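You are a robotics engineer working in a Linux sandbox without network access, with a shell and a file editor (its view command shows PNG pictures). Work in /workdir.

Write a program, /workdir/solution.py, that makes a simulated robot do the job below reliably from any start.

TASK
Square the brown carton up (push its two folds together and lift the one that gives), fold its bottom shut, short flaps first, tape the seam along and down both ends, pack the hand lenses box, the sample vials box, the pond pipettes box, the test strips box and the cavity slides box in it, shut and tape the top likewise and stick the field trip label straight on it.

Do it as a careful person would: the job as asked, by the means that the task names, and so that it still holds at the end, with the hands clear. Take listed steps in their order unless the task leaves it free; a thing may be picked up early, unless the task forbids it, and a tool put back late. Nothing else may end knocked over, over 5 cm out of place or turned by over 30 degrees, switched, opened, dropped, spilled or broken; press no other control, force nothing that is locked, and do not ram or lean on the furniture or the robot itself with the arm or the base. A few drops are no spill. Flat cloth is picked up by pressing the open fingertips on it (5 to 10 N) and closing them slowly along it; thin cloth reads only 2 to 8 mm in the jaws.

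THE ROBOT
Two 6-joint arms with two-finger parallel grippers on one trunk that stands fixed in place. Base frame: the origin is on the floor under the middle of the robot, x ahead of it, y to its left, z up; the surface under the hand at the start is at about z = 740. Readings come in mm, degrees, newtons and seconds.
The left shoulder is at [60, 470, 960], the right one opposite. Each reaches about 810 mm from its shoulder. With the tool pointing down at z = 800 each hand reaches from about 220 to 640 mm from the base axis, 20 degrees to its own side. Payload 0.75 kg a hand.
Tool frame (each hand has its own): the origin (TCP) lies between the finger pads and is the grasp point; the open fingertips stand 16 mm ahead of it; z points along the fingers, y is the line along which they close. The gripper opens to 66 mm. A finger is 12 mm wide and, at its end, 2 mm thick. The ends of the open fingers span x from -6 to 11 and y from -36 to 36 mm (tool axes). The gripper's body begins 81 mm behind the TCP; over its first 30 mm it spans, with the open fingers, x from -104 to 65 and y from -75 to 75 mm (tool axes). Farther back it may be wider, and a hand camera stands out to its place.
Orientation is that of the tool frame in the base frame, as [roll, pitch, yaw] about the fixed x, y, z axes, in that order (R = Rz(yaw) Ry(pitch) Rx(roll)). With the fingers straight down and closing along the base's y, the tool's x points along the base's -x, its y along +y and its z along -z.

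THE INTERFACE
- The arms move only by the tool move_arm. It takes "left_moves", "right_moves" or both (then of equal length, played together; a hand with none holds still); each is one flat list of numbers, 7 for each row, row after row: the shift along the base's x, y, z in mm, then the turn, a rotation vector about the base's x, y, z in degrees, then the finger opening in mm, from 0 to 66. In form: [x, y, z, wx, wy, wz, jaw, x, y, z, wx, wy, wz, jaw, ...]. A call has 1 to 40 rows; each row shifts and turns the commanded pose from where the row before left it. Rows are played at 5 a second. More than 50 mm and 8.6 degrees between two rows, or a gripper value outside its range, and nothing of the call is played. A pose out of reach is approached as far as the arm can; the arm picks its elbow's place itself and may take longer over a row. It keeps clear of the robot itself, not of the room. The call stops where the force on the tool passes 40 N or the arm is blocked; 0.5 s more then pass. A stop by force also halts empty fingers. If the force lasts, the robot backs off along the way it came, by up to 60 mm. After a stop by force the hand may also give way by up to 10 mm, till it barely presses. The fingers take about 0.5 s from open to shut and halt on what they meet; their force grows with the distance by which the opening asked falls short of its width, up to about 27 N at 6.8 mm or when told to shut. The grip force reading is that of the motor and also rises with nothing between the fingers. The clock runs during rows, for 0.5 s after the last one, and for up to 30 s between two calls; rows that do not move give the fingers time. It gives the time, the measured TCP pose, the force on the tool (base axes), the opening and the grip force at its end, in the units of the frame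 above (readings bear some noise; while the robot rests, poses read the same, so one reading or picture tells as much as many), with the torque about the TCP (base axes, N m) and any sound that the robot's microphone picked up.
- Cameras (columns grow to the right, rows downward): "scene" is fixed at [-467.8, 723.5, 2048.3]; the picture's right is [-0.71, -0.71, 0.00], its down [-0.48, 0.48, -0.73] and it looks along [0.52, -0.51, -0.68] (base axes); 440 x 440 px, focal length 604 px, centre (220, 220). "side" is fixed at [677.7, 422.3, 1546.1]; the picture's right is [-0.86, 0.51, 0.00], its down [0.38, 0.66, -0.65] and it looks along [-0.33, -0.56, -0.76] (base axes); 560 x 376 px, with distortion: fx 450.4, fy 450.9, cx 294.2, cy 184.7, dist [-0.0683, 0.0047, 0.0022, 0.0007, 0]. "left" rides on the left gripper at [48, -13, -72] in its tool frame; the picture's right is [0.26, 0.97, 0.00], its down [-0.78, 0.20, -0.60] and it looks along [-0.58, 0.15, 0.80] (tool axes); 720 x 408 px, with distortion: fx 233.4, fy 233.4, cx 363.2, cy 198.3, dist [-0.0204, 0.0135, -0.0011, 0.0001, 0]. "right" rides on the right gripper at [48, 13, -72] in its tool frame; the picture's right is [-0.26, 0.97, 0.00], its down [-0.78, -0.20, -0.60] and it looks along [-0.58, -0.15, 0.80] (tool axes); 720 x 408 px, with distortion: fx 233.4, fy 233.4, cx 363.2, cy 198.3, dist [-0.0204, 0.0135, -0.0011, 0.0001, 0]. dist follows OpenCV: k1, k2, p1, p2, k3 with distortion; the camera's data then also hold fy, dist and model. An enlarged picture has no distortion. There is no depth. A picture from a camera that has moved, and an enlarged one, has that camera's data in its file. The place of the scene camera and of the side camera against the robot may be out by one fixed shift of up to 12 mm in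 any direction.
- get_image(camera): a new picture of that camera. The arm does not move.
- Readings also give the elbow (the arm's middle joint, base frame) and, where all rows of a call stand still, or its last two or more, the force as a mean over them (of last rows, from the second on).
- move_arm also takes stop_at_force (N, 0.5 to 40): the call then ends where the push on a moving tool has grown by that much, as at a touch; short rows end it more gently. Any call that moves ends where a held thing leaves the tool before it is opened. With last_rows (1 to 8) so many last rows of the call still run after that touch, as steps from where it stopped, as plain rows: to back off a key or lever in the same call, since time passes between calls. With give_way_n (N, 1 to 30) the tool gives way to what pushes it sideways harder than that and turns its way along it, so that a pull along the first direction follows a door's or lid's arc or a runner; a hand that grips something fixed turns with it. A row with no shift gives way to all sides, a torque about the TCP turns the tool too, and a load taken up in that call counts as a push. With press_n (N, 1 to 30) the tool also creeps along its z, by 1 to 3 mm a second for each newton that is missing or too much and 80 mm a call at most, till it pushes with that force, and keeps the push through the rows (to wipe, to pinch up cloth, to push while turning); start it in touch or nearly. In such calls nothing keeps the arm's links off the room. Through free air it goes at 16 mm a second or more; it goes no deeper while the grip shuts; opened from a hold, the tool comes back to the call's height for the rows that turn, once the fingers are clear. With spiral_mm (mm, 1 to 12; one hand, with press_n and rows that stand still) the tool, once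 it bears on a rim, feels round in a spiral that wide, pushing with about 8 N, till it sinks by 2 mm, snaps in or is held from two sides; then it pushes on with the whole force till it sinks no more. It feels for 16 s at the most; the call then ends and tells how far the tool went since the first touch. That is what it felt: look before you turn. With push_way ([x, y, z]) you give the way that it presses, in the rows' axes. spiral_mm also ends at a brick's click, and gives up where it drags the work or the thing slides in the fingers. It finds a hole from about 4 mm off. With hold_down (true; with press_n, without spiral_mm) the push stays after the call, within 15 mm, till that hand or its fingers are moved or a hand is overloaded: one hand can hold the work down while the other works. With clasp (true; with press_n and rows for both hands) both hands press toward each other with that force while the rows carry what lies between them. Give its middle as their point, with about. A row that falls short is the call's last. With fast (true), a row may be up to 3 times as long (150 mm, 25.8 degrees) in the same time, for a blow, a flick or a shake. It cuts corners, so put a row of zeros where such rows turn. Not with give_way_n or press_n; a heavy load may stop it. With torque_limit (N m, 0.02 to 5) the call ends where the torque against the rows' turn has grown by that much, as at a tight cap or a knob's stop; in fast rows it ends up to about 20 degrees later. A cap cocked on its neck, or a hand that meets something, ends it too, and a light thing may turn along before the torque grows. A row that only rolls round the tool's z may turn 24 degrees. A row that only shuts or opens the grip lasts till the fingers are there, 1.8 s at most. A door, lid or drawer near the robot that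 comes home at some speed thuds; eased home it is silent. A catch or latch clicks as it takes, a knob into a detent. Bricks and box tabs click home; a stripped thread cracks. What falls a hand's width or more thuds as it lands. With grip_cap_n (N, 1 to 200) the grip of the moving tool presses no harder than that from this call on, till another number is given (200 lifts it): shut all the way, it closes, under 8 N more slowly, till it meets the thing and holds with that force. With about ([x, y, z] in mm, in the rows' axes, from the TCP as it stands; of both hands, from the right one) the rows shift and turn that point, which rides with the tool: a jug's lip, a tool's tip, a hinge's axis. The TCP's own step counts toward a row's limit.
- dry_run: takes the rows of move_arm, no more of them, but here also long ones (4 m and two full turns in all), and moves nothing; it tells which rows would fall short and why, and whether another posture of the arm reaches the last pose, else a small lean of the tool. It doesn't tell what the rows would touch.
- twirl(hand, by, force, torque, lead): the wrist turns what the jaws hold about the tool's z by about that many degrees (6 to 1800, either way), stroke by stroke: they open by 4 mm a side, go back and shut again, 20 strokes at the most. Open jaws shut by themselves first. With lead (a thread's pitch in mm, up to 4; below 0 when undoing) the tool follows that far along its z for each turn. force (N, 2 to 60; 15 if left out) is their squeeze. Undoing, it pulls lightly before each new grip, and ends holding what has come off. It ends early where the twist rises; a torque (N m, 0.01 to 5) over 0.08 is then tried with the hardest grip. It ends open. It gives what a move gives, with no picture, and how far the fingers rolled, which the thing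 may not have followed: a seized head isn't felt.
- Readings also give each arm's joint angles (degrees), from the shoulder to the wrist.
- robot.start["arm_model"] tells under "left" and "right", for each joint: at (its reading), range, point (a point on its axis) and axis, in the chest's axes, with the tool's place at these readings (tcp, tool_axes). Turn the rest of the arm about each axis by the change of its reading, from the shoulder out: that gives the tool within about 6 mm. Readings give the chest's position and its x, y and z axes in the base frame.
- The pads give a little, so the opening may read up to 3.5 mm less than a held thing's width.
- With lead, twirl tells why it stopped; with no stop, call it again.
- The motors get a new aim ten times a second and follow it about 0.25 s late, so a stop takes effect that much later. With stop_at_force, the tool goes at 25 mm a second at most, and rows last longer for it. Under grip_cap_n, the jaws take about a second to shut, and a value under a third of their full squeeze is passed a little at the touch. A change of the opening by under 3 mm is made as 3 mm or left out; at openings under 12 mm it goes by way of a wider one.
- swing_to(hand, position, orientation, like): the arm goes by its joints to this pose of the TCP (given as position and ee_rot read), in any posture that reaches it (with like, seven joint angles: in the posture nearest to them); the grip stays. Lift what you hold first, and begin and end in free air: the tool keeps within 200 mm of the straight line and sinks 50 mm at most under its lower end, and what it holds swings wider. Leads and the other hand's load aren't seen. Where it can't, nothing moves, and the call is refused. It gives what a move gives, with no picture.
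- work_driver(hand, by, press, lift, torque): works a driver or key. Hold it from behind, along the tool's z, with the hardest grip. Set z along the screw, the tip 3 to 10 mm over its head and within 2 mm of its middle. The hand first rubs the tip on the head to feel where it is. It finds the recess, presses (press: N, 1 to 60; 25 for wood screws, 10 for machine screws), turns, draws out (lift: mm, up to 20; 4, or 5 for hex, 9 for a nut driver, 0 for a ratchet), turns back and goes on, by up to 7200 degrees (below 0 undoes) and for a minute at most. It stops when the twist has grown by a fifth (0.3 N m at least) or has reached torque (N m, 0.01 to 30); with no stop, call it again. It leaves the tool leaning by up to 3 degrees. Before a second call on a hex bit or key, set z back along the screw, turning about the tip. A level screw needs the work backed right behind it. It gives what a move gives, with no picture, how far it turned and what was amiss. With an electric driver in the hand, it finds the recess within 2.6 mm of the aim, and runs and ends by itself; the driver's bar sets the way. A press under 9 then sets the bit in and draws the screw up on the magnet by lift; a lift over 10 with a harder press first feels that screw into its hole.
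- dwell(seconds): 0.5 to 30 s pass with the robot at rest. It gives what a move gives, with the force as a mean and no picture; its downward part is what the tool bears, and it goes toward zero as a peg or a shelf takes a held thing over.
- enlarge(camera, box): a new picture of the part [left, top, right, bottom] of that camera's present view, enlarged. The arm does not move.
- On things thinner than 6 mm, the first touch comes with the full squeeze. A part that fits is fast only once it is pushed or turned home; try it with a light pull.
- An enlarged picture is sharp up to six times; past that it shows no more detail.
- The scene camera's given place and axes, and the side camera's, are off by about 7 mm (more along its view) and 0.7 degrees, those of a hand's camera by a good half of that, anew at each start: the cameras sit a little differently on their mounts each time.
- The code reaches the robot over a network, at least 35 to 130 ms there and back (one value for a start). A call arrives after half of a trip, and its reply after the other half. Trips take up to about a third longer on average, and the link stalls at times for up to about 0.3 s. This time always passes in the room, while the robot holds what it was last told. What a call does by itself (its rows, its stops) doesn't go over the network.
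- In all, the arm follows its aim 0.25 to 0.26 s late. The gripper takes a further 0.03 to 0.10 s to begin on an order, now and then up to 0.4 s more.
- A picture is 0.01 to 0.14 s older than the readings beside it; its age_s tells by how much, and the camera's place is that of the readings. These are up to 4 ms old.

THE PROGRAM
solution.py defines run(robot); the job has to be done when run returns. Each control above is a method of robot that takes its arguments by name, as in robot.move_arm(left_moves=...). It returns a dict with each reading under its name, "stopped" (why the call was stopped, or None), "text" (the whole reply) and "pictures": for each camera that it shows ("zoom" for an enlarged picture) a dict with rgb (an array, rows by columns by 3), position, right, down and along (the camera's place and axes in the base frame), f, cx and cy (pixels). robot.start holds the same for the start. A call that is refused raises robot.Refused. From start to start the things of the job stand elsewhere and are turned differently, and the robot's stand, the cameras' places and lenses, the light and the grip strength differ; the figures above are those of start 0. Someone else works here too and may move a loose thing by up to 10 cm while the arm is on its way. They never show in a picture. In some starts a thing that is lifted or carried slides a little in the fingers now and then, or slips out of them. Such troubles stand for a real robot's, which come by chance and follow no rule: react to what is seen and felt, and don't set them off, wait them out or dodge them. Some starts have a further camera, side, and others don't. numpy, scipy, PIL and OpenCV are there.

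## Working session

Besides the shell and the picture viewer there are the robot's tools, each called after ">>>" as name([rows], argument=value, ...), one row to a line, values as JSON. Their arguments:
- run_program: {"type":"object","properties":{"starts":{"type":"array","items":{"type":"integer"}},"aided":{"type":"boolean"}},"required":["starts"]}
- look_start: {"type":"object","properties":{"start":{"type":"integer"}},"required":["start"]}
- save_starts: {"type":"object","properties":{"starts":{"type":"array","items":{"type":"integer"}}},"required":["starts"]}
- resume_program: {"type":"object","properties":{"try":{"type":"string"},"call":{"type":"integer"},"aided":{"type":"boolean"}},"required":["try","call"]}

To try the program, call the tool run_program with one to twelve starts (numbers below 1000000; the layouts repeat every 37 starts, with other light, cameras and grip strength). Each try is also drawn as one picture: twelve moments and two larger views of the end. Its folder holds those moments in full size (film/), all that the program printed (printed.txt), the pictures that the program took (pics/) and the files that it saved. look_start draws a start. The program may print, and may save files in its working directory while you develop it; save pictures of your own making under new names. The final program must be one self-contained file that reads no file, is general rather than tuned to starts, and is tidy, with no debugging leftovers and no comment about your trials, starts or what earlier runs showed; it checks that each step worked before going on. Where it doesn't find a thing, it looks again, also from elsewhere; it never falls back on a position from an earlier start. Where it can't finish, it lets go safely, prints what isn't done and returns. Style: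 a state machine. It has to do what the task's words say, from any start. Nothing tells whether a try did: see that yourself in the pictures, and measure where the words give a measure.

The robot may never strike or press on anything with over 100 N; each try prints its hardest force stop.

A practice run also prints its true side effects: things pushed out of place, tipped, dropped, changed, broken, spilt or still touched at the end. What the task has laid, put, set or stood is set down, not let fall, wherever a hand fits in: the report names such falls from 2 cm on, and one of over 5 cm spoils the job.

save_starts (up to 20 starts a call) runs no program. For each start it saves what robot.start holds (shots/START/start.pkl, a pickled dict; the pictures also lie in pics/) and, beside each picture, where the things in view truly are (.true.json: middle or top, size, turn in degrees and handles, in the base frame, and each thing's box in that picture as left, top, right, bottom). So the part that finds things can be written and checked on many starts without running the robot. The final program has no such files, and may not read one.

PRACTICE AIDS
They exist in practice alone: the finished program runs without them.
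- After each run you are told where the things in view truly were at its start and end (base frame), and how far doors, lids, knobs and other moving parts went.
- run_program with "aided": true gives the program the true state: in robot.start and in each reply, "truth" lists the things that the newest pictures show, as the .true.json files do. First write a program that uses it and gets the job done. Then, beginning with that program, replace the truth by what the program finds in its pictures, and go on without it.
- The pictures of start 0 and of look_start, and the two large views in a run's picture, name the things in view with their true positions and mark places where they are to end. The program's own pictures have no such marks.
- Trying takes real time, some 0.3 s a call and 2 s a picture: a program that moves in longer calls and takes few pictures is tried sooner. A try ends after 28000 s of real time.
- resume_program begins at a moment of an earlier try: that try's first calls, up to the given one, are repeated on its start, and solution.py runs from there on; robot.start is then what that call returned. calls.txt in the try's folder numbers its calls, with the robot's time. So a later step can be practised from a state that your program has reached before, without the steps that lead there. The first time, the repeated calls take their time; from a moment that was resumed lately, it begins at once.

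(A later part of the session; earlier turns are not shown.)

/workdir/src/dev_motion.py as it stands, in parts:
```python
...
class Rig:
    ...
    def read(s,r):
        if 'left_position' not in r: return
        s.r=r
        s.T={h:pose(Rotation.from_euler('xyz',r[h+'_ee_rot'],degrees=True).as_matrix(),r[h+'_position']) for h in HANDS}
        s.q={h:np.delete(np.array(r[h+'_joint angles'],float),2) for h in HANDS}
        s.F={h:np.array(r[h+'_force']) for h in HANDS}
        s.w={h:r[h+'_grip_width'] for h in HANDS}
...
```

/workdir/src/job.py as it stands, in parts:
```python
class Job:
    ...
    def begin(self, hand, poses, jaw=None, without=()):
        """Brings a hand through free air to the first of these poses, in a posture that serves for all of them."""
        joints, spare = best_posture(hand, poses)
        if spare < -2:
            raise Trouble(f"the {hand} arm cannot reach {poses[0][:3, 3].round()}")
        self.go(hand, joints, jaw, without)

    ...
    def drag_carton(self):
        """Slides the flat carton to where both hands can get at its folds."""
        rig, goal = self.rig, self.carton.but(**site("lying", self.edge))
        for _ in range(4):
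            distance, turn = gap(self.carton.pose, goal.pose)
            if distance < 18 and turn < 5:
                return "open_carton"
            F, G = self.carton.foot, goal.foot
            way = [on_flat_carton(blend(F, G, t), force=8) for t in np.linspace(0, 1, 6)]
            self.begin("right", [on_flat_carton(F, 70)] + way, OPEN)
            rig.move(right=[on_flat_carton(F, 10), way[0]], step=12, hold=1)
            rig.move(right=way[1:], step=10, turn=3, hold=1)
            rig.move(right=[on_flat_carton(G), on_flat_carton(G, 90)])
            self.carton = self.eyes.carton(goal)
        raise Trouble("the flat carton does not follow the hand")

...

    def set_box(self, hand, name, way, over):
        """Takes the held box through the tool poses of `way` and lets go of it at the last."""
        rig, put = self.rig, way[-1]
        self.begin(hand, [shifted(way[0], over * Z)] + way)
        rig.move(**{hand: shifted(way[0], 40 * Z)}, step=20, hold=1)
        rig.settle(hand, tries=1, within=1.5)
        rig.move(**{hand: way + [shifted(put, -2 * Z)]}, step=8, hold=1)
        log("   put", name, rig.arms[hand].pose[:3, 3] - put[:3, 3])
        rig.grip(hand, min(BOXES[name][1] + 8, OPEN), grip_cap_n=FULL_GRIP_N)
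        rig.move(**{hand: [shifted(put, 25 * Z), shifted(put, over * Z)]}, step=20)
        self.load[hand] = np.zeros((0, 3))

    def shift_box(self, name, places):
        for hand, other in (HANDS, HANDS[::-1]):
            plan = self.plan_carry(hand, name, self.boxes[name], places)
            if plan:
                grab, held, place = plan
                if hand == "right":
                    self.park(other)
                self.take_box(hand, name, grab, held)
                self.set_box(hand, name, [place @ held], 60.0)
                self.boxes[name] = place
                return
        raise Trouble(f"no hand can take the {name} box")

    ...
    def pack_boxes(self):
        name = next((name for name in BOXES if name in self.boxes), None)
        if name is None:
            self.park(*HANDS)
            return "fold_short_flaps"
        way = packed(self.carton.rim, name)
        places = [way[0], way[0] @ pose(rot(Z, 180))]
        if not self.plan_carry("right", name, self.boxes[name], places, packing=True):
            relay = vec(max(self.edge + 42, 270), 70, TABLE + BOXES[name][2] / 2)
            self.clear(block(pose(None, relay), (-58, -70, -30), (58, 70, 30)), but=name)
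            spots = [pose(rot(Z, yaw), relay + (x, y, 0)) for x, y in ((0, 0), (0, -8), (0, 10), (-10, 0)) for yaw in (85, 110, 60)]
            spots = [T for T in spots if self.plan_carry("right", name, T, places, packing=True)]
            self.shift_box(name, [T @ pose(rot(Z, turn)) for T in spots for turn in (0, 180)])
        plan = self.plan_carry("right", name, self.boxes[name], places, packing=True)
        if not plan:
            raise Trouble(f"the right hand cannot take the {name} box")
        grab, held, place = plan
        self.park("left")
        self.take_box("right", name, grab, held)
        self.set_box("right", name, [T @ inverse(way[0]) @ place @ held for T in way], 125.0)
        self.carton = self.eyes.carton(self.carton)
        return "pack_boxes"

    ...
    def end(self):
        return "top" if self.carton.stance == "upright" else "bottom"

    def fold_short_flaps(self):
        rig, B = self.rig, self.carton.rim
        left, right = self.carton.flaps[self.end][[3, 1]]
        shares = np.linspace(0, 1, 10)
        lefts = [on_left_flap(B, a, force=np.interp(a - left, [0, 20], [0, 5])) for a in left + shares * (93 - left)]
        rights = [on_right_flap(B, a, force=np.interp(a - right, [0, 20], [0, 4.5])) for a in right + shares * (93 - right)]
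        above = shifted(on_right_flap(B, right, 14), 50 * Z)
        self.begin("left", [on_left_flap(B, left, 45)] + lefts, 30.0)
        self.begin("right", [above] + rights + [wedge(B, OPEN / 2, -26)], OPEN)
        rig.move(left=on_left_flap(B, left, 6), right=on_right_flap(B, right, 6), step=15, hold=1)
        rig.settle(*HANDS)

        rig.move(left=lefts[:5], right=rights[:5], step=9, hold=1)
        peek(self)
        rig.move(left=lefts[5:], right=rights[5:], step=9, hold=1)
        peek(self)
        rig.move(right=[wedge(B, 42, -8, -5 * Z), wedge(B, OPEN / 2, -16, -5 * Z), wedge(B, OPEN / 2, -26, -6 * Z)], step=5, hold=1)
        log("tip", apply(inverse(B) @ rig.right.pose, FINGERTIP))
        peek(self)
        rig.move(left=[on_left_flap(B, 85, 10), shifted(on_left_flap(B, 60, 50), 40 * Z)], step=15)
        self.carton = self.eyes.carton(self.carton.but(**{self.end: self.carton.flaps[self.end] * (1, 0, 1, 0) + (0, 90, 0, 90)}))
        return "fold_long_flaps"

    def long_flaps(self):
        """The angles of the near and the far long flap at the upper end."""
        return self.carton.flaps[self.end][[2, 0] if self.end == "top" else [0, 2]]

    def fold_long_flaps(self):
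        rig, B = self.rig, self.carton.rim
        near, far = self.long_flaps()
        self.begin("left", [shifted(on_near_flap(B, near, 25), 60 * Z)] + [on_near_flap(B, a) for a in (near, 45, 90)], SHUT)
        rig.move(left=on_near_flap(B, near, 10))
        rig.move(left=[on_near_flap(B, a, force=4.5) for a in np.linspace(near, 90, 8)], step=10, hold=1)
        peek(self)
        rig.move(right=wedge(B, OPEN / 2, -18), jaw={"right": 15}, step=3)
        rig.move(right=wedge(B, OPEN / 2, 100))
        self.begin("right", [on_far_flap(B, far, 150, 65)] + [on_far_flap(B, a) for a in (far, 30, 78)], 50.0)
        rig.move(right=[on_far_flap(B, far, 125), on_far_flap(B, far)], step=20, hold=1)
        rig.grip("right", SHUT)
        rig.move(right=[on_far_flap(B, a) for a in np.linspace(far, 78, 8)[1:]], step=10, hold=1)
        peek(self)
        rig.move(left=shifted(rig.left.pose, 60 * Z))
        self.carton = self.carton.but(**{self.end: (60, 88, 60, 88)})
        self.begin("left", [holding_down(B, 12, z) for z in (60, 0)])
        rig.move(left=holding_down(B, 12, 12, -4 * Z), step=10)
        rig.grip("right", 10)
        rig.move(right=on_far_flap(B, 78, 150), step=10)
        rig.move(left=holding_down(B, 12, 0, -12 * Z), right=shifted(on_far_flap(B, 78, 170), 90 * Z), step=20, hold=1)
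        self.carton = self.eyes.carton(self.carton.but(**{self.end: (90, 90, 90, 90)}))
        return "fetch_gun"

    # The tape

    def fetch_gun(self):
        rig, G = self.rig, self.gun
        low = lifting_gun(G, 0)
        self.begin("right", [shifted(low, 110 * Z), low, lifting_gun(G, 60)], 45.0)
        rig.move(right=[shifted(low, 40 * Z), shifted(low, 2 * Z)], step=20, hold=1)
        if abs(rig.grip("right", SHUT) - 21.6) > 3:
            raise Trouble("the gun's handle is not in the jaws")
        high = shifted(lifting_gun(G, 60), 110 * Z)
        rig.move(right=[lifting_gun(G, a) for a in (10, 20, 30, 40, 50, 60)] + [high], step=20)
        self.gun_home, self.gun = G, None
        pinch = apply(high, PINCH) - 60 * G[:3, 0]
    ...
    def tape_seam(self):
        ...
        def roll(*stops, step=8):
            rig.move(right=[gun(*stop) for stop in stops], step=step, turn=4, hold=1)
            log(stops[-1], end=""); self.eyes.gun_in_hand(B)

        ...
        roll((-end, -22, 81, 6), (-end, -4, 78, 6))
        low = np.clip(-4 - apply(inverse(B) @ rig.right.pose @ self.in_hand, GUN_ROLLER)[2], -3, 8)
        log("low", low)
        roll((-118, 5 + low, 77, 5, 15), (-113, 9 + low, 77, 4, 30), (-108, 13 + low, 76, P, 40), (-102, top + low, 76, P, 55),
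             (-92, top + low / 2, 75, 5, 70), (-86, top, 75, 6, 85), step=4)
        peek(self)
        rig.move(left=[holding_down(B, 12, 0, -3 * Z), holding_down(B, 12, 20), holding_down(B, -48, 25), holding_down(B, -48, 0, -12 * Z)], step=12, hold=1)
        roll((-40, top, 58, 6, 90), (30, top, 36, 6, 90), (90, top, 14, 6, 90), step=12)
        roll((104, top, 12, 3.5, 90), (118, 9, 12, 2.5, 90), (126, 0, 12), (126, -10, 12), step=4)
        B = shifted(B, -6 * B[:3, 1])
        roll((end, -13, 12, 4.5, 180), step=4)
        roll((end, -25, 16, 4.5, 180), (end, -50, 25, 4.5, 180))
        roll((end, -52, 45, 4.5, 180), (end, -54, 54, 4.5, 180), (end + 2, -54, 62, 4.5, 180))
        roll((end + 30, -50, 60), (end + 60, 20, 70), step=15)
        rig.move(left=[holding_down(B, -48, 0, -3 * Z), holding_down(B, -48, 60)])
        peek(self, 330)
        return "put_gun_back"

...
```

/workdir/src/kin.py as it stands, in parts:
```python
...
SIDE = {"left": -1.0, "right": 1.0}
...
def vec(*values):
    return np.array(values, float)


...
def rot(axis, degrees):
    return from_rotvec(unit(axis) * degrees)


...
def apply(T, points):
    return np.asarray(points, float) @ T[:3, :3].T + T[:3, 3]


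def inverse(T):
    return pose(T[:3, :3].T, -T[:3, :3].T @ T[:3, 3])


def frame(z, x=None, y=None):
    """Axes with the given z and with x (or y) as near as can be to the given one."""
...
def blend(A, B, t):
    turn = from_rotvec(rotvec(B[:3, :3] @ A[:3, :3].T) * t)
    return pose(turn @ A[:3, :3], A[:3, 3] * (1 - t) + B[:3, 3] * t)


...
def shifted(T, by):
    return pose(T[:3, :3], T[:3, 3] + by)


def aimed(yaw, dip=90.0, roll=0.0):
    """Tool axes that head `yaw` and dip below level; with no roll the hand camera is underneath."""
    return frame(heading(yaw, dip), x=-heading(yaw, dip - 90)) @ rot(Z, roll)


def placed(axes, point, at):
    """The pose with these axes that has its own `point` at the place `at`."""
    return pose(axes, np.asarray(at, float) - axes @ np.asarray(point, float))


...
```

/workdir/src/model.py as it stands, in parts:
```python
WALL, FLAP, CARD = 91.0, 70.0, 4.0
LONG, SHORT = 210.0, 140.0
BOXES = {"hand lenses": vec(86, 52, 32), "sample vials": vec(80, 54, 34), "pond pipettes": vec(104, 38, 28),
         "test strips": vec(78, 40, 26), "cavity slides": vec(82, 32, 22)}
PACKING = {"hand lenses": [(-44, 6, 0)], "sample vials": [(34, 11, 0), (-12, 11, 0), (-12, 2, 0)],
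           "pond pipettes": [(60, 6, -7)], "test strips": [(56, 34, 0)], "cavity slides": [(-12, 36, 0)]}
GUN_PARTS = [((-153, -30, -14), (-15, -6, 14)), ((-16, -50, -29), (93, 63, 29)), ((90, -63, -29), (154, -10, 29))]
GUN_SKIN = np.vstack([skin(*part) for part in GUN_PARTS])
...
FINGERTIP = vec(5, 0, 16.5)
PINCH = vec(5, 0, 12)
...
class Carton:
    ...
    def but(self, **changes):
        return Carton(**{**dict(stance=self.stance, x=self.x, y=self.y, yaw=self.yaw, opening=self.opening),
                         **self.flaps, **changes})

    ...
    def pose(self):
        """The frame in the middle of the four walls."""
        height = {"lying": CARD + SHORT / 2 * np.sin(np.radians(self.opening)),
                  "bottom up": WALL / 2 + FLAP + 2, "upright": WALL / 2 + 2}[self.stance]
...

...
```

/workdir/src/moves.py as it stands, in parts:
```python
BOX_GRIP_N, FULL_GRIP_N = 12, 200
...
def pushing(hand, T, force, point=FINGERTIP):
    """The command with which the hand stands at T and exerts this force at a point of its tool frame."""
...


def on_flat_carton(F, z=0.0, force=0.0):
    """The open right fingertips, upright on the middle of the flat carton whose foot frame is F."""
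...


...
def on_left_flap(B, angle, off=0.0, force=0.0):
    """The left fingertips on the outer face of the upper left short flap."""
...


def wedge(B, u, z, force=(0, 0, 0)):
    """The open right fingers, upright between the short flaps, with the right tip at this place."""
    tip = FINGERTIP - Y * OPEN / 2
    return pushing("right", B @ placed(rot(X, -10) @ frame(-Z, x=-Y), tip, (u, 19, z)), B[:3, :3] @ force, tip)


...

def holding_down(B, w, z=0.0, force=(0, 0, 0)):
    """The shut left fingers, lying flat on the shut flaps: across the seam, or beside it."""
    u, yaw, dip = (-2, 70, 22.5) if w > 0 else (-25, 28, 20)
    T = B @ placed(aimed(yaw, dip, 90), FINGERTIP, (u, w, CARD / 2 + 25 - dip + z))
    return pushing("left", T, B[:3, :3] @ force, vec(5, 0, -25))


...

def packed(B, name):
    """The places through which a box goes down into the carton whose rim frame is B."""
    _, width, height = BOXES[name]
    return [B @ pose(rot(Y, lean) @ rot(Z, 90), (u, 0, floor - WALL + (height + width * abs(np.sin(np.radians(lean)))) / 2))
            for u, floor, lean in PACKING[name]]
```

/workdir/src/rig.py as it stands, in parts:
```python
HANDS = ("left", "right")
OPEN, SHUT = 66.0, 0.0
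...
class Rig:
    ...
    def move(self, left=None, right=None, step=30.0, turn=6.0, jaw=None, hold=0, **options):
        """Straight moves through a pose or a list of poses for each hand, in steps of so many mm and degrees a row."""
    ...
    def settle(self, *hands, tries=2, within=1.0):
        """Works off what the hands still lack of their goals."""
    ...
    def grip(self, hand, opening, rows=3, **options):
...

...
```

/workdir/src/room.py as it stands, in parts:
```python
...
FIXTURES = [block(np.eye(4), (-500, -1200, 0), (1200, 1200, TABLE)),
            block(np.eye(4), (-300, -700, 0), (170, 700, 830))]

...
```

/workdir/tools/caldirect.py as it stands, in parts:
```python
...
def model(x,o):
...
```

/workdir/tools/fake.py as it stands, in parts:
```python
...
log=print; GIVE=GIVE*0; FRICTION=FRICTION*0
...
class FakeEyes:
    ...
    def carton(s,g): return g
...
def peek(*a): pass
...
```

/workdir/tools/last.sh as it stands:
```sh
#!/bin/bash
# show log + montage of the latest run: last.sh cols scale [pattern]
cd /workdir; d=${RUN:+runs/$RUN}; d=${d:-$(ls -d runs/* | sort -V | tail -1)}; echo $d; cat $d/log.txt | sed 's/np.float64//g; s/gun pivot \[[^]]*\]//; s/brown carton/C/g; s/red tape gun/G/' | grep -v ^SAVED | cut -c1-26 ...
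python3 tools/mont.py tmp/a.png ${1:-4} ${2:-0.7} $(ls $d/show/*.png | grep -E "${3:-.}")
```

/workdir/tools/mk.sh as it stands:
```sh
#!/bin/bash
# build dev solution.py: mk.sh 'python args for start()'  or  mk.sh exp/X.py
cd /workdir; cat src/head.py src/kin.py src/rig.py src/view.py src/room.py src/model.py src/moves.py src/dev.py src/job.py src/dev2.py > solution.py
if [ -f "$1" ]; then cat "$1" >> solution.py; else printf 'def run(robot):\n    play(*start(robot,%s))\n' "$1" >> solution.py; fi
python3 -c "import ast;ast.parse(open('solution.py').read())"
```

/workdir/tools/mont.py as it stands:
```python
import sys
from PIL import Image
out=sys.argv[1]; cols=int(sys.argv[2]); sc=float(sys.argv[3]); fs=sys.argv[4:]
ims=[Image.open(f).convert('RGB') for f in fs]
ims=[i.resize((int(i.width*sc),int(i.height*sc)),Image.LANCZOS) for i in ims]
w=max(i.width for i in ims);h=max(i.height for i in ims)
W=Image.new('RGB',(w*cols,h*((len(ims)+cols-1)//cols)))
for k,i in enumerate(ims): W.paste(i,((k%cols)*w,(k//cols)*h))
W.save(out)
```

```bash
cd /workdir
python3 - <<'E'
import re
def sub(f,a,b,n=1):
    s=open(f).read(); assert a in s,(f,a); open(f,'w').write(s.replace(a,b,n))
m='src/moves.py'; s=open(m).read()
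i=s.index('def wedge('); j=s.index('def holding_down(')
s=s[:i]+'''def wedge(B, u, z, force=(0, 0, 0), w=19.0, lean=5.0):
    """The open right fingers, upright between the short flaps, with the right tip at this place."""
    tip = FINGERTIP - Y * OPEN / 2
    return pushing("right", B @ placed(rot(X, -lean) @ frame(-Z, x=-Y), tip, (u, w, z)), B[:3, :3] @ force, tip)


def on_right_flap(B, angle, w, off=0.0, force=0.0):
    """The right tip of the wedge on the upper right short flap: on its free edge while that leans outward."""
    flap = rot(Y, -angle)
    point = vec(2 + off, 0, FLAP if angle < 0 else FLAP - 16)
    u, _, z = vec(LONG / 2 + 2, 0, -CARD - 18 * (angle < 0)) + flap @ point
    return wedge(B, u, z, rot(Y, -max(angle, 0)) @ X * -force, w)


def on_long_flap(hand, B, angle, u=84.0, radius=52.0):
    """The jaws round the side edge of an upper long flap: the left hand's is the near one, the right hand's the far one."""
    hinge = B @ pose(rot(Z, 90 - 90 * SIDE[hand])) @ pose(rot(X, angle), (0, SHORT / 2 + 2, 0))
    return hinge @ placed(aimed(180, 15, 180), FINGERTIP, (u, 0, radius))


'''+s[j:]
i=s.index('def packed(')
s=s[:i]+'''def packed(B, name):
    """The place of a box in the carton whose rim frame is B."""
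    u, w, floor = PACKING[name]
    return B @ pose(rot(Z, 90), (u, w, floor - WALL + BOXES[name][2] / 2))
'''
open(m,'w').write(s)
m='src/model.py'; s=open(m).read()
i=s.index('PACKING ='); j=s.index('GUN_PARTS =')
s=s[:i]+'''PACKING = {"hand lenses": (-41, 0, 6), "sample vials": (30, 0, 6), "pond pipettes": (-1, -4, 39),
           "test strips": (-53, -16, 38), "cavity slides": (48, -16, 40)}
'''+s[j:]
open(m,'w').write(s)
sub('src/room.py','(170, 700, 830)','(183, 700, 842)')
m='src/job.py'; s=open(m).read()
i=s.index('    def fold_short_flaps('); j=s.index('    # The tape')
s=s[:i]+'''    def long_flaps(self):
        """The angles of the near and the far long flap at the upper end."""
        return self.carton.flaps[self.end][[2, 0] if self.end == "top" else [0, 2]]

    def fold_short_flaps(self):
        rig, B = self.rig, self.carton.rim
        left, right = self.carton.flaps[self.end][[3, 1]]
        w, shares = np.interp(self.long_flaps()[1], [-45, 0], [33, 19]), np.linspace(0, 1, 10)
        lefts = [on_left_flap(B, a, force=np.interp(a - left, [0, 20], [0, 5])) for a in left + shares * (93 - left)]
        rights = [on_right_flap(B, a, w, force=np.interp(a - right, [0, 20], [0, 4.5])) for a in right + shares * (93 - right)]
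        above = shifted(on_right_flap(B, right, w, 14), 50 * Z)
        self.begin("left", [on_left_flap(B, left, 45)] + lefts, 30.0)
        self.begin("right", [above] + rights + [wedge(B, OPEN / 2, -36, w=w)], OPEN)
        rig.move(left=on_left_flap(B, left, 6), right=on_right_flap(B, right, w, 6), step=15, hold=1)
        rig.settle(*HANDS)
        rig.move(left=lefts[:5], right=rights[:5], step=9, hold=1)
        peek(self)
        rig.move(left=lefts[5:], right=rights[5:], step=9, hold=1)
        self.carton = self.eyes.carton(self.carton.but(**{self.end: self.carton.flaps[self.end] * (1, 0, 1, 0) + (0, 100, 0, 100)}))
        B = self.carton.rim
        rig.move(right=[wedge(B, u, z, -5 * Z, w) for u, z in ((42, -16), (31, -24), (31, -35))], step=5, hold=1)
        log("tip", apply(inverse(B) @ rig.right.pose, FINGERTIP))
        self.carton = self.eyes.carton(self.carton)
        B = self.carton.rim
        rig.move(right=wedge(B, OPEN / 2, -31, -4 * Z, w), step=4, hold=1)
        rig.move(left=[on_left_flap(B, 85, 10), shifted(on_left_flap(B, 60, 50), 40 * Z)], step=15)
        self.carton = self.eyes.carton(self.carton)
        return "fold_long_flaps"

    def pinch_long_flap(self, hand, angle):
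        B = self.carton.rim
        self.begin(hand, [on_long_flap(hand, B, angle, 150, 65)] + [on_long_flap(hand, B, a) for a in (angle, 30, 78)], 44.0)
        self.rig.move(**{hand: [on_long_flap(hand, B, angle, 125), on_long_flap(hand, B, angle)]}, step=20, hold=1)
        self.rig.settle(hand, tries=1, within=1.5)
        width = self.rig.grip(hand, SHUT, grip_cap_n=FULL_GRIP_N)
        log("   pinch", hand, width)

    def fold_long_flaps(self):
        rig, B = self.rig, self.carton.rim
        near, far = self.long_flaps()
        w = np.interp(far, [-45, 0], [36, 24])
        self.pinch_long_flap("left", near)
        rig.move(right=wedge(B, OPEN / 2, -29, -4 * Z, w, 12), step=4, turn=2)
        rig.move(left=[on_long_flap("left", B, a) for a in np.linspace(near, 78, 8)[1:]], step=8, hold=1)
        peek(self)
        rig.move(right=wedge(B, OPEN / 2, -20, w=w), jaw={"right": 15}, step=3)
        rig.move(right=wedge(B, OPEN / 2, 100, w=w))
        self.carton = self.eyes.carton(self.carton)
        B, far = self.carton.rim, self.long_flaps()[1]
        self.pinch_long_flap("right", far)
        rig.move(right=[on_long_flap("right", B, a) for a in np.linspace(far, 78, 8)[1:]], step=10, hold=1)
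        peek(self)
        rig.move(left=[on_long_flap("left", B, a) for a in (68, 58, 48)], step=10)
        rig.grip("left", 24)
        rig.move(left=[on_long_flap("left", B, 48, 130), shifted(on_long_flap("left", B, 48, 150), 40 * Z)], step=20)
        self.carton = self.carton.but(**{self.end: (45, 88, 45, 88)})
        peek(self)
        self.begin("left", [holding_down(B, 12, z) for z in (75, 0)], SHUT)
        rig.move(left=holding_down(B, 12, 12, -4 * Z), step=10)
        peek(self)
        rig.grip("right", 10)
        rig.move(right=on_long_flap("right", B, 78, 150), step=10)
        rig.move(left=holding_down(B, 12, 0, -12 * Z), right=shifted(on_long_flap("right", B, 78, 170), 90 * Z), step=20, hold=1)
        self.carton = self.eyes.carton(self.carton.but(**{self.end: (90, 90, 90, 90)}))
        return "fetch_gun"

'''+s[j:]
s=s.replace('''        way = packed(self.carton.rim, name)
        places = [way[0], way[0] @ pose(rot(Z, 180))]''','''        places = [packed(self.carton.rim, name) @ pose(rot(Z, turn)) for turn in (0, 180)]''')
s=s.replace('''self.set_box("right", name, [T @ inverse(way[0]) @ place @ held for T in way], 125.0)''','''self.set_box("right", name, place @ held, 125.0)''')
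s=s.replace('self.set_box(hand, name, [place @ held], 60.0)','self.set_box(hand, name, place @ held, 60.0)')
i=s.index('    def set_box('); j=s.index('        log("   put"')
s=s[:i]+'''    def set_box(self, hand, name, put, over):
        rig = self.rig
        self.begin(hand, [shifted(put, over * Z), put])
        rig.move(**{hand: shifted(put, 40 * Z)}, step=20, hold=1)
        rig.settle(hand, tries=1, within=1.5)
        rig.move(**{hand: put}, step=8, hold=1)
'''+s[j:]
s=s.replace('''            way = [on_flat_carton(blend(F, G, t), force=8) for t in np.linspace(0, 1, 6)]
''','''            swings = max(0, int(np.ceil((5 * turn - distance) / 100)))
            way = [on_flat_carton(shifted(blend(F, G, t), 25 * Y * np.sin(2 * np.pi * swings * t)), force=8)
                   for t in np.linspace(0, 1, 4 * max(swings, 1) + 1)]
''')
s=s.replace('''        roll((104, top, 12, 3.5, 90), (118, 9, 12, 2.5, 90), (126, 0, 12), (126, -10, 12), step=4)
        B = shifted(B, -6 * B[:3, 1])
        roll((end, -13, 12, 4.5, 180), step=4)
        roll((end, -25, 16, 4.5, 180), (end, -50, 25, 4.5, 180))''','''        B = self.eyes.carton(self.carton).rim
        roll((104, top, 12, 3.5, 90), (118, 9, 12, 2.5, 90), (127, 0, 12), (127, -20, 12), step=4)
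        B = shifted(B, -6 * B[:3, 1])
        roll((end, -26, 14, 4.5, 180), step=3)
        roll((end, -36, 18, 4.5, 180), (end, -50, 25, 4.5, 180))''')
open(m,'w').write(s)
E
python3 tools/fake.py 8 2>&1 | tail -40
```

```text
    {'left': array([13., 23.]), 'right': array([-0., 17.])} t306
== splay_flaps
    {'left': array([17., 44.]), 'right': array([10., 57.])} t339
== pack_boxes
   put hand lenses [-0.1  0.1  0. ]
   put hand lenses [ 0. -0. -0.]
    {'left': array([24., 21.]), 'right': array([ 9., 23.])} t383
== pack_boxes
   put sample vials [-0.   0.1  0. ]
   put sample vials [ 0.  -0.  -0.1]
    {'left': array([28., 22.]), 'right': array([ 9., 25.])} t425
== pack_boxes
   put pond pipettes [0. 0. 0.]
   put pond pipettes [-0.1 -0.1  0. ]
    {'left': array([28., 19.]), 'right': array([ 9., 21.])} t468
== pack_boxes
   put test strips [0.  0.1 0. ]
   put test strips [-0.1 -0.   0. ]
    {'left': array([26., 18.]), 'right': array([ 8., 20.])} t509
== pack_boxes
   put cavity slides [ 0.   0.  -0.1]
   put cavity slides [ 0. -0.  0.]
    {'left': array([ 4., 22.]), 'right': array([ 4., 11.])} t562
== pack_boxes
    {'left': array([ 46., 285.]), 'right': array([ 46., 186.])} t565
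== fold_short_flaps
tip [ -2.  33. -35.]
    {'left': array([20., 73.]), 'right': array([ 40., 112.])} t588
== fold_long_flaps
   pinch left 21.6
   pinch right 21.6
    {'left': array([  8., -14.]), 'right': array([30., 10.])} t643
== fetch_gun
    {'left': array([ 99, 999]), 'right': array([27., 49.])} t667
== tape_seam
(-129.0, -46, 83)(-121.0, -46, 83, 6)(-121.0, -4, 78, 6)low 0.1429240495177737
(-86, 14.0, 75, 6, 85)(90, 14.0, 14, 6, 90)(127, -20, 12)(121.0, -26, 14, 4.5, 180)(121.0, -50, 25, 4.5, 180)(123.0, -54, 62, 4.5, 180)(181.0, 20, 70)    {'left': array([  8., -14.]), 'right': array([28., 59.])} t711
== put_gun_back
    {'left': array([ 99, 999]), 'right': array([27., 94.])} t721
== stick_label
```

```bash
cd /workdir; grep -c on_long_flap src/job.py src/moves.py; python3 tools/fake.py 8 2>&1 | grep -A1 -E "^== (fold|tape|drag|clear)" | head -30; tools/mk.sh "'082_start8',115,stop='put_gun_back'"
```

```text
src/job.py:8
src/moves.py:1
== clear_site
   put hand lenses [-0.1  0.   0. ]
--
== drag_carton
    {'left': array([ 99, 999]), 'right': array([35., 68.])} t55
--
== fold_short_flaps
tip [ -2.  19. -35.]
--
== fold_long_flaps
   pinch left 21.6
--
== tape_seam
(-129.0, -46, 83)(-121.0, -46, 83, 6)(-121.0, -4, 78, 6)low 0.08851153034225945
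--
== fold_short_flaps
tip [ -2.  33. -35.]
--
== fold_long_flaps
   pinch left 21.6
--
== tape_seam
(-129.0, -46, 83)(-121.0, -46, 83, 6)(-121.0, -4, 78, 6)low 0.1429240495177737
```

>>> resume_program(try="082_start8", call=115, aided=true)

```text
start 8: the program ran to its end; ended at 335 s after 94 calls; force stops 0; side effects: pond gun is still touched; picture: runs/084_start8/film.png
truly, at the start (base frame, mm): brown carton middle [390.0, -133.0, 743.0], turned -90.0 degrees; hand lenses box middle [283.0, 62.0, 756.0], turned -134.0 degrees; brown carton inside top [350.0, -133.0, 815.0], turned -90.0 degrees; sample vials box middle [438.0, 75.0, 757.0], turned 179.0 degrees; pond pipettes box middle [421.0, 240.0, 754.0], turned -88.0 degrees; test strips box middle [286.0, 250.0, 753.0], turned -109.0 degrees; cavity slides box middle [590.0, 115.0, 751.0], turned 120.0 degrees; field trip label middle [598.0, -108.0, 815.0], turned -90.0 degrees; brown carton back wall middle [390.0, -273.0, 752.0], turned to 178.0 degrees (shut 90.0, open 0.0); brown carton back top flap middle [471.0, -273.0, 752.0], turned to 0.0 degrees (shut 90.0, open 0.0); brown carton front top flap middle [471.0, -133.0, 743.0], turned to 0.0 degrees (shut 90.0, open 0.0); brown carton left wall middle [390.0, -98.0, 750.0], turned to 2.0 degrees (shut 90.0, open 0.0); brown carton back bottom flap middle [309.0, -273.0, 752.0], turned to 0.0 degrees (shut 90.0, open 0.0); brown carton left top flap middle [467.0, -98.0, 750.0], turned to 0.0 degrees (shut 90.0, open 0.0); brown carton front bottom flap middle [309.0, -133.0, 743.0], turned to 0.0 degrees (shut 90.0, open 0.0); brown carton left bottom flap middle [313.0, -98.0, 750.0], turned to 0.0 degrees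 (shut 90.0, open 0.0)
truly, at the end (base frame, mm): brown carton middle [260.0, -160.0, 858.0], turned -86.0 degrees; hand lenses box middle [318.0, 351.0, 756.0], turned -25.0 degrees; brown carton inside top [331.0, -155.0, 898.0], turned -86.0 degrees; sample vials box middle [518.0, 311.0, 757.0], turned -19.0 degrees; pond pipettes box middle [421.0, 240.0, 754.0], turned -88.0 degrees; test strips box middle [286.0, 250.0, 753.0], turned -109.0 degrees; cavity slides box middle [590.0, 115.0, 751.0], turned 120.0 degrees; field trip label middle [598.0, -108.0, 815.0], turned -90.0 degrees; brown carton front bottom flap middle [295.0, -157.0, 903.0], turned to 90.3 degrees (shut 90.0, open 0.0); brown carton left bottom flap middle [325.0, -86.0, 900.0], turned to 89.9 degrees (shut 90.0, open 0.0); red tape gun middle [339.0, -345.0, 1068.0], turned 88.0 degrees; brown carton back bottom flap middle [368.0, -157.0, 903.0], turned to 90.3 degrees (shut 90.0, open 0.0); brown carton right bottom flap middle [338.0, -228.0, 900.0], turned to 89.9 degrees (shut 90.0, open 0.0); brown carton left wall middle [324.0, -51.0, 858.0], turned to 87.9 degrees (shut 90.0, open 0.0); brown carton back wall middle [404.0, -155.0, 858.0], turned to 92.1 degrees (shut 90.0, open 0.0); brown carton right wall middle [339.0, -264.0, 858.0], turned to 87.9 degrees (shut 90.0, open 0.0)
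truly, parts that move: brown carton back wall turns from 90 (shut) to 0 (open) degrees: 178 at the start, 45 to 178 on the way, 92.1 at the end; brown carton back top flap turns from 90 (shut) to 0 (open) degrees: 0 at the start, -1.4 to 5.5 on the way, 0.2 at the end; brown carton front top flap turns from 90 (shut) to 0 (open) degrees: 0 at the start, -1.7 to 4.6 on the way, -1.6 at the end; brown carton left wall turns from 90 (shut) to 0 (open) degrees: 2 at the start, 2 to 135 on the way, 87.9 at the end; brown carton back bottom flap turns from 90 (shut) to 0 (open) degrees: 0 at the start, -8.9 to 90.3 on the way, 90.3 at the end; brown carton left top flap turns from 90 (shut) to 0 (open) degrees: 0 at the start, 0 to 0 on the way, 0 at the end; brown carton front bottom flap turns from 90 (shut) to 0 (open) degrees: 0 at the start, -7 to 90.3 on the way, 90.3 at the end; brown carton left bottom flap turns from 90 (shut) to 0 (open) degrees: 0 at the start, -0.6 to 105.7 on the way, 89.9 at the end
```

```bash
cd /workdir; tools/last.sh 4 0.75
```

```text
runs/084_start8
== fold_short_flaps 115 t0
   TRUTH {'C': ([247.0, -155.0, 858.0], -89.0, 90)} Bb=0 Bw=93 Fb=-2 Lb=64 Lt=0 Lw=87 Rb=41 Rw=87
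   TRUTH {'C': ([247.0, -156.0, 858.0], -89.0, 90)} Bb=0 Bt=1 Bw=93 Fb=-1 Lb=106 Lt=0 Lw=87 Rb=97 Rw=87
   CARTON bottom up [ 318.4 -157.5  -88.6] open 87.2 res [0.8 0.8 2. ] dz -0.6
tip [ -1.5  26.4 -28.2]
   TRUTH {'C': ([249.0, -153.0, 858.0], -87.0, 90)} Bb=-0 Bt=3 Bw=93 Fb=-1 Lb=105 Lt=0 Lw=87 Rb=107 Rw=87
   CARTON bottom up [ 320.9 -153.   -87.2] open 87.1 res [0.2 1.1 2. ] dz -0.7
   TRUTH {'C': ([252.0, -155.0, 858.0], -86.0, 90)} Bb=-1 Bt=4 Bw=93 Fb=-1 Ft=0 Lb=103 Lw=87 Rb=106 Rw=87
   CARTON bottom up [ 324.4 -153.2  -86. ] open 87.2 res [0.4 1.3 1.1] dz -0.4
== fold_long_flaps 133 t0
   pinch left 2.2
   TRUTH {'C': ([260.0, -155.0, 861.0], -85.0, 91)} Bb=-9 Bt=6 Bw=92 Fb=77 Lb=102 Lt=0 Lw=88 Rb=103 Rw=88
   TRUTH {'C': ([259.0, -157.0, 860.0], -85.0, 91)} Bb=-1 Bw=92 Fb=77 Ft=0 Lb=89 Lt=0 Lw=88 Rb=88
   CARTON bottom up [ 330.8 -152.8  -84.9] open 88.1 res [1.4 1.4 1.5] dz 0.4
   pinch right 2.2
   TRUTH {'C': ([256.0, -157.0, 858.0], -86.0, 90)} Bb=76 Bt=1 Bw=92 Fb=77 Lb=89 Lt=0 Lw=88 Rb=89 Rw=88
   TRUTH {'C': ([257.0, -157.0, 858.0], -86.0, 90)} Bb=76 Bt=2 Bw=92 Fb=45 Ft=1 Lb=88 Lw=88 Rb=89 Rt=-0 Rw=88
   TRUTH {'C': ([256.0, -157.0, 858.0], -85.0, 90)} Bb=76 Bt=1 Bw=92 Fb=77 Ft=1 Lb=89 Lw=88 Rb=89 Rt=-0 Rw=88
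   TRUTH {'C': ([255.0, -159.0, 858.0], -87.0, 90)} Bb=89 Bw=92 Fb=90 Ft=3 Lb=90 Lw=88 Rb=90 Rw=88
   CARTON bottom up [ 326.8 -157.4  -86.7] open 87.8 res [0.8 1.2 1. ] dz -0.4
== fetch_gun 167 t0
    swing 4.3 pitch -0.4 w 21.6 roller [ 548.2 -550.3  857.5] carton [255.0, -159.0, 858.0]
    swing 6.5 pitch -0.5 w 21.6 roller [ 562.  -547.9  866.5] carton [255.0, -159.0, 858.0]
    swing 14.3 pitch -0.1 w 21.6 roller [ 555.3 -547.6  862. ] carton [255.0, -159.0, 858.0]
== tape_seam 178 t286
    swing 14.8 pitch -0.4 w 21.6 roller [-144.7   -2.2  -22.7] carton [255.0, -159.0, 858.0]
(-129.0, -46, 83)    swing 14.4 pitch -1.0 w 21.6 roller [-127.7    1.   -44. ] carton [255.0, -159.0, 858.0]
184 t297 r p[ 313.   -34.2 1099.3] e[-6.2  7.3 -5.1] F[ -5.  -8. -10.] w22.7  heard=rip
(-121.0, -46, 83, 6)    swing 15.6 pitch 6.1 w 22.7 roller [-121.     1.3  -46.3] carton [258.0, -159.0, 858.0]
186 t300 r p[ 313.4  -53.1 1136.8] e[-6.4  9.7 -9.3] F[ 9. 22.  4.] w22.7  heard=rip
(-121.0, -4, 78, 6)    swing 15.2 pitch 6.1 w 22.7 roller [-120.8    1.6   -8.5] carton [258.0, -159.0, 858.0]
low 3.838951489333425
188 t304 r p[ 313.4 -102.1 1156.5] e[ 0.1  0.3 -0.5] F[ 6. 10.  8.] w21.6  heard=rip
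(-86, 14.0, 75, 6, 85)    swing 15.2 pitch 1.2 w 21.6 roller [-90.6  -0.7  12.4] carton [258.0, -159.0, 858.0]
   TRUTH {'C': ([258.0, -159.0, 858.0], -87.0, 90), 'G': ([320.0, -57.0, 1067.0], 94.0, 90)} Bb=90 Bw=92 Fb=90 Lb=90 Lw=88 Rb=90 Rw=88
193 t317 r p[ 333.  -469.9 1008. ] e[-0.8  1.1 -0.7] F[-4.  5.  1.] w22.1  heard=rip, rip, rip, rip, rip, rip
(90, 14.0, 14, 6, 90)    swing 14.4 pitch 3.1 w 22.1 roller [87.4 -1.4 12.1] carton [259.0, -160.0, 858.0]
   TRUTH {'C': ([259.0, -160.0, 858.0], -87.0, 90), 'G': ([337.0, -370.0, 1000.0], 93.0, 90)} Bb=90 Bw=92 Fb=90 Ft=-1 Lb=90 Lw=88 Rb=90
   CARTON bottom up [ 331.2 -158.4  -86.7] open 87.8 res [0.9 1.3 1. ] dz -0.5
(127, -20, 12)    swing 14.7 pitch -1.2 w 21.6 roller [124.2   0.4 -20.2] carton [260.0, -160.0, 858.0]
199 t324 r p[ 334.8 -503.2  962.8] e[ 0.5 -4.9 -6.6] F[  5.  -9. -10.] w22.7  heard=rip
(121.0, -26, 14, 4.5, 180)    swing 12.9 pitch -6.2 w 22.7 roller [119.5   7.9 -30.9] carton [260.0, -160.0, 858.0]
(121.0, -50, 25, 4.5, 180)    swing 12.9 pitch -6.6 w 22.7 roller [120.8   8.4 -53.3] carton [260.0, -160.0, 858.0]
203 t331 r p[ 326.8 -369.2 1079.4] e[  2.  -12.4  -3.2] F[ 1. -8. -4.] w22.7  heard=snap
(123.0, -54, 62, 4.5, 180)    swing 12.7 pitch -6.5 w 22.7 roller [127.1  14.7 -51.1] carton [262.0, -160.0, 858.0]
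(181.0, 20, 70)    swing 12.5 pitch -5.9 w 22.7 roller [198.5   8.7  13.7] carton [262.0, -160.0, 858.0]
   TRUTH {'C': ([260.0, -160.0, 858.0], -86.0, 90), 'G': ([339.0, -345.0, 1068.0], 88.0, 89)} Bb=90 Bw=92 Fb=90 Lb=90 Lw=88 Rb=90 Rw=88
== put_gun_back 209 t0
```

View /workdir/tmp/a.png

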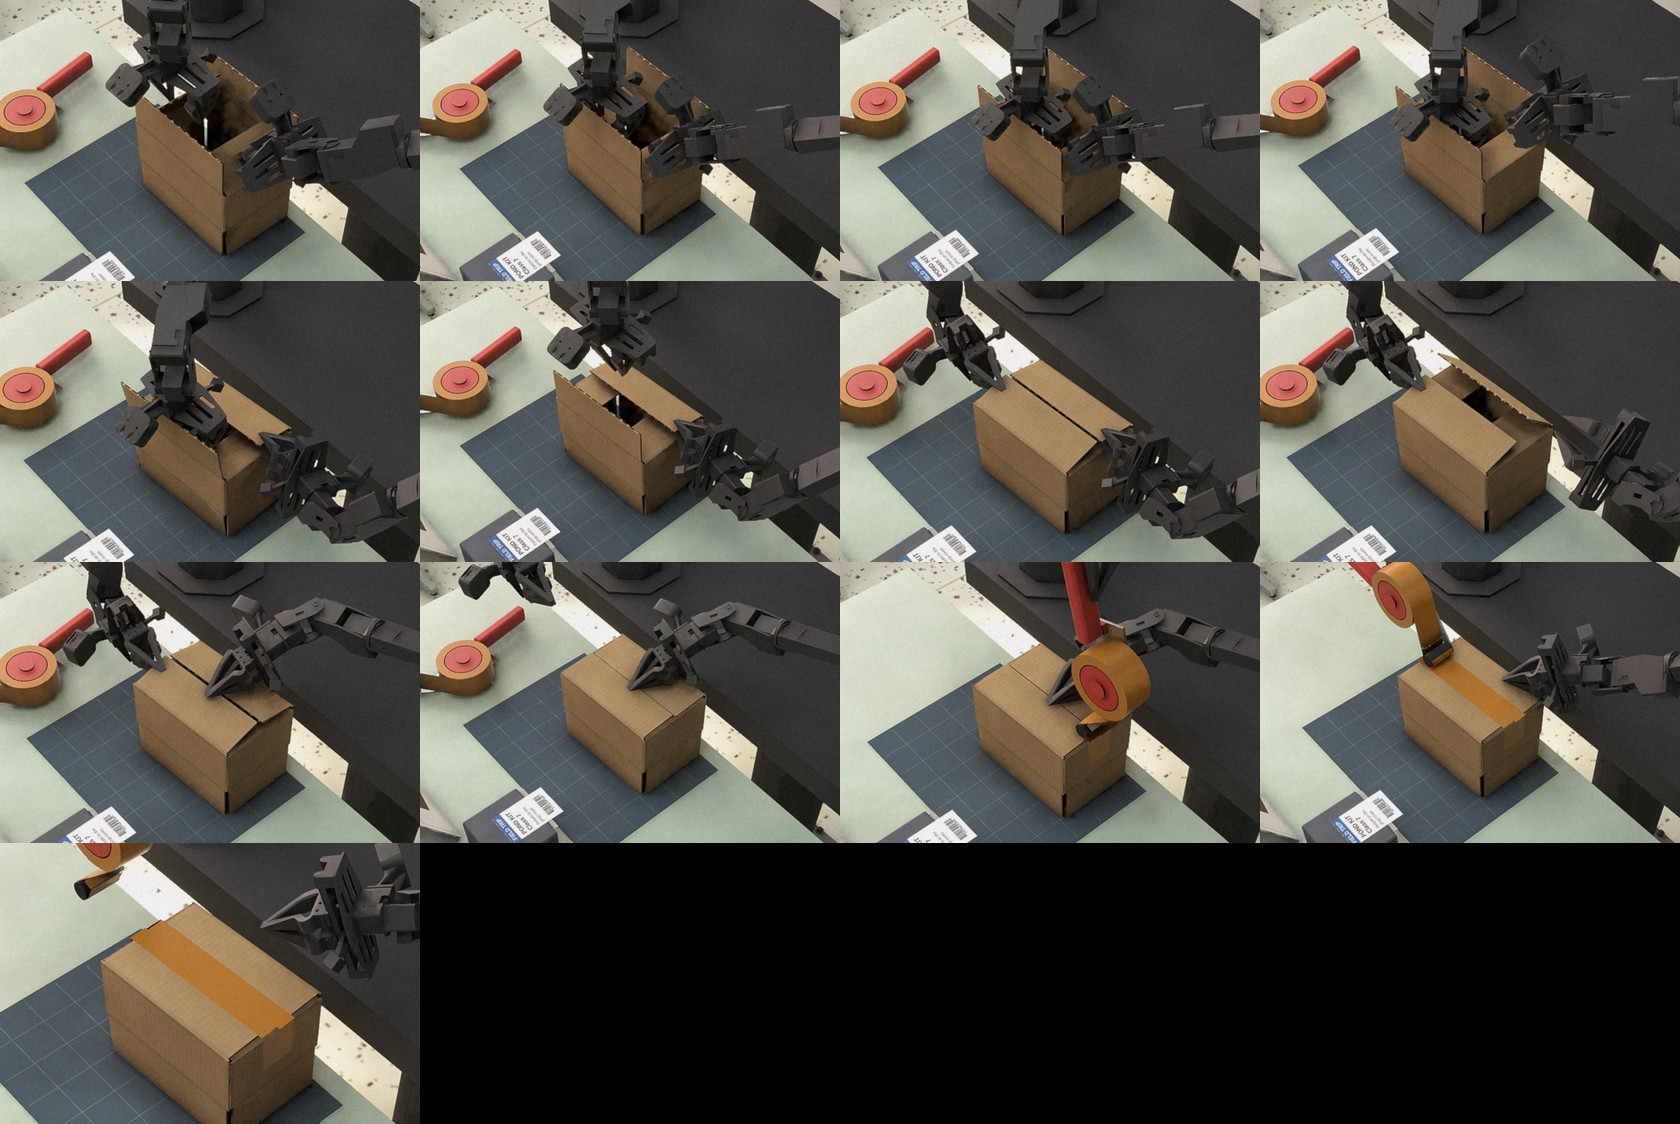

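```bash
cd /workdir; tools/mk.sh "'084_start8',209"
```

```text
(no output)
```

>>> resume_program(try="084_start8", call=209, aided=true)

```text
start 8: the program ran to its end; ended at 728 s after 219 calls; force stops 0; side effects: pond box front top is still touched; picture: runs/085_start8/film.png
truly, at the start (base frame, mm): brown carton middle [390.0, -133.0, 743.0], turned -90.0 degrees; hand lenses box middle [283.0, 62.0, 756.0], turned -134.0 degrees; brown carton inside top [350.0, -133.0, 815.0], turned -90.0 degrees; sample vials box middle [438.0, 75.0, 757.0], turned 179.0 degrees; pond pipettes box middle [421.0, 240.0, 754.0], turned -88.0 degrees; test strips box middle [286.0, 250.0, 753.0], turned -109.0 degrees; cavity slides box middle [590.0, 115.0, 751.0], turned 120.0 degrees; field trip label middle [598.0, -108.0, 815.0], turned -90.0 degrees; brown carton back wall middle [390.0, -273.0, 752.0], turned to 178.0 degrees (shut 90.0, open 0.0); brown carton back top flap middle [471.0, -273.0, 752.0], turned to 0.0 degrees (shut 90.0, open 0.0); brown carton front top flap middle [471.0, -133.0, 743.0], turned to 0.0 degrees (shut 90.0, open 0.0); brown carton left wall middle [390.0, -98.0, 750.0], turned to 2.0 degrees (shut 90.0, open 0.0); brown carton back bottom flap middle [309.0, -273.0, 752.0], turned to 0.0 degrees (shut 90.0, open 0.0); brown carton left top flap middle [467.0, -98.0, 750.0], turned to 0.0 degrees (shut 90.0, open 0.0); brown carton front bottom flap middle [309.0, -133.0, 743.0], turned to 0.0 degrees (shut 90.0, open 0.0); brown carton left bottom flap middle [313.0, -98.0, 750.0], turned to 0.0 degrees (shut 90.0, open 0.0)
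truly, at the end (base frame, mm): brown carton middle [376.0, -156.0, 789.0], turned -97.0 degrees; hand lenses box middle [307.0, -106.0, 765.0], turned -8.0 degrees; sample vials box middle [301.0, -177.0, 765.0], turned -9.0 degrees; pond pipettes box middle [307.0, -145.0, 795.0], turned 169.0 degrees; test strips box middle [293.0, -91.0, 794.0], turned 172.0 degrees; cavity slides box middle [284.0, -195.0, 794.0], turned -4.0 degrees; field trip label middle [598.0, -108.0, 815.0], turned -90.0 degrees; brown carton right top flap middle [296.0, -222.0, 847.0], turned to 61.9 degrees (shut 90.0, open 0.0); brown carton front top flap middle [372.0, -156.0, 870.0], turned to 6.4 degrees (shut 90.0, open 0.0); brown carton right wall middle [292.0, -254.0, 789.0], turned to 89.6 degrees (shut 90.0, open 0.0); brown carton left top flap middle [314.0, -74.0, 846.0], turned to 64.8 degrees (shut 90.0, open 0.0); brown carton back top flap middle [213.0, -136.0, 864.0], turned to -34.9 degrees (shut 90.0, open 0.0); brown carton left wall middle [318.0, -41.0, 789.0], turned to 89.7 degrees (shut 90.0, open 0.0); brown carton right bottom flap middle [296.0, -218.0, 747.0], turned to 89.7 degrees (shut 90.0, open 0.0); brown carton back wall middle [234.0, -139.0, 789.0], turned to 90.3 degrees (shut 90.0, open 0.0); brown carton front bottom flap middle [341.0, -152.0, 743.0], turned to 90.1 degrees (shut 90.0, open 0.0)
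truly, parts that move: brown carton back wall turns from 90 (shut) to 0 (open) degrees: 178 at the start, 90.3 to 178 on the way, 90.3 at the end; brown carton back top flap turns from 90 (shut) to 0 (open) degrees: 0 at the start, -72.7 to 5.5 on the way, -34.9 at the end; brown carton front top flap turns from 90 (shut) to 0 (open) degrees: 0 at the start, -98.9 to 6.4 on the way, 6.4 at the end; brown carton left wall turns from 90 (shut) to 0 (open) degrees: 2 at the start, 2 to 89.7 on the way, 89.7 at the end; brown carton back bottom flap turns from 90 (shut) to 0 (open) degrees: 0 at the start, -8.9 to 90.3 on the way, 90.1 at the end; brown carton left top flap turns from 90 (shut) to 0 (open) degrees: 0 at the start, -60.2 to 109.3 on the way, 64.8 at the end; brown carton front bottom flap turns from 90 (shut) to 0 (open) degrees: 0 at the start, -2.1 to 90.3 on the way, 90.1 at the end; brown carton left bottom flap turns from 90 (shut) to 0 (open) degrees: 0 at the start, 0 to 105.7 on the way, 89.7 at the end
```

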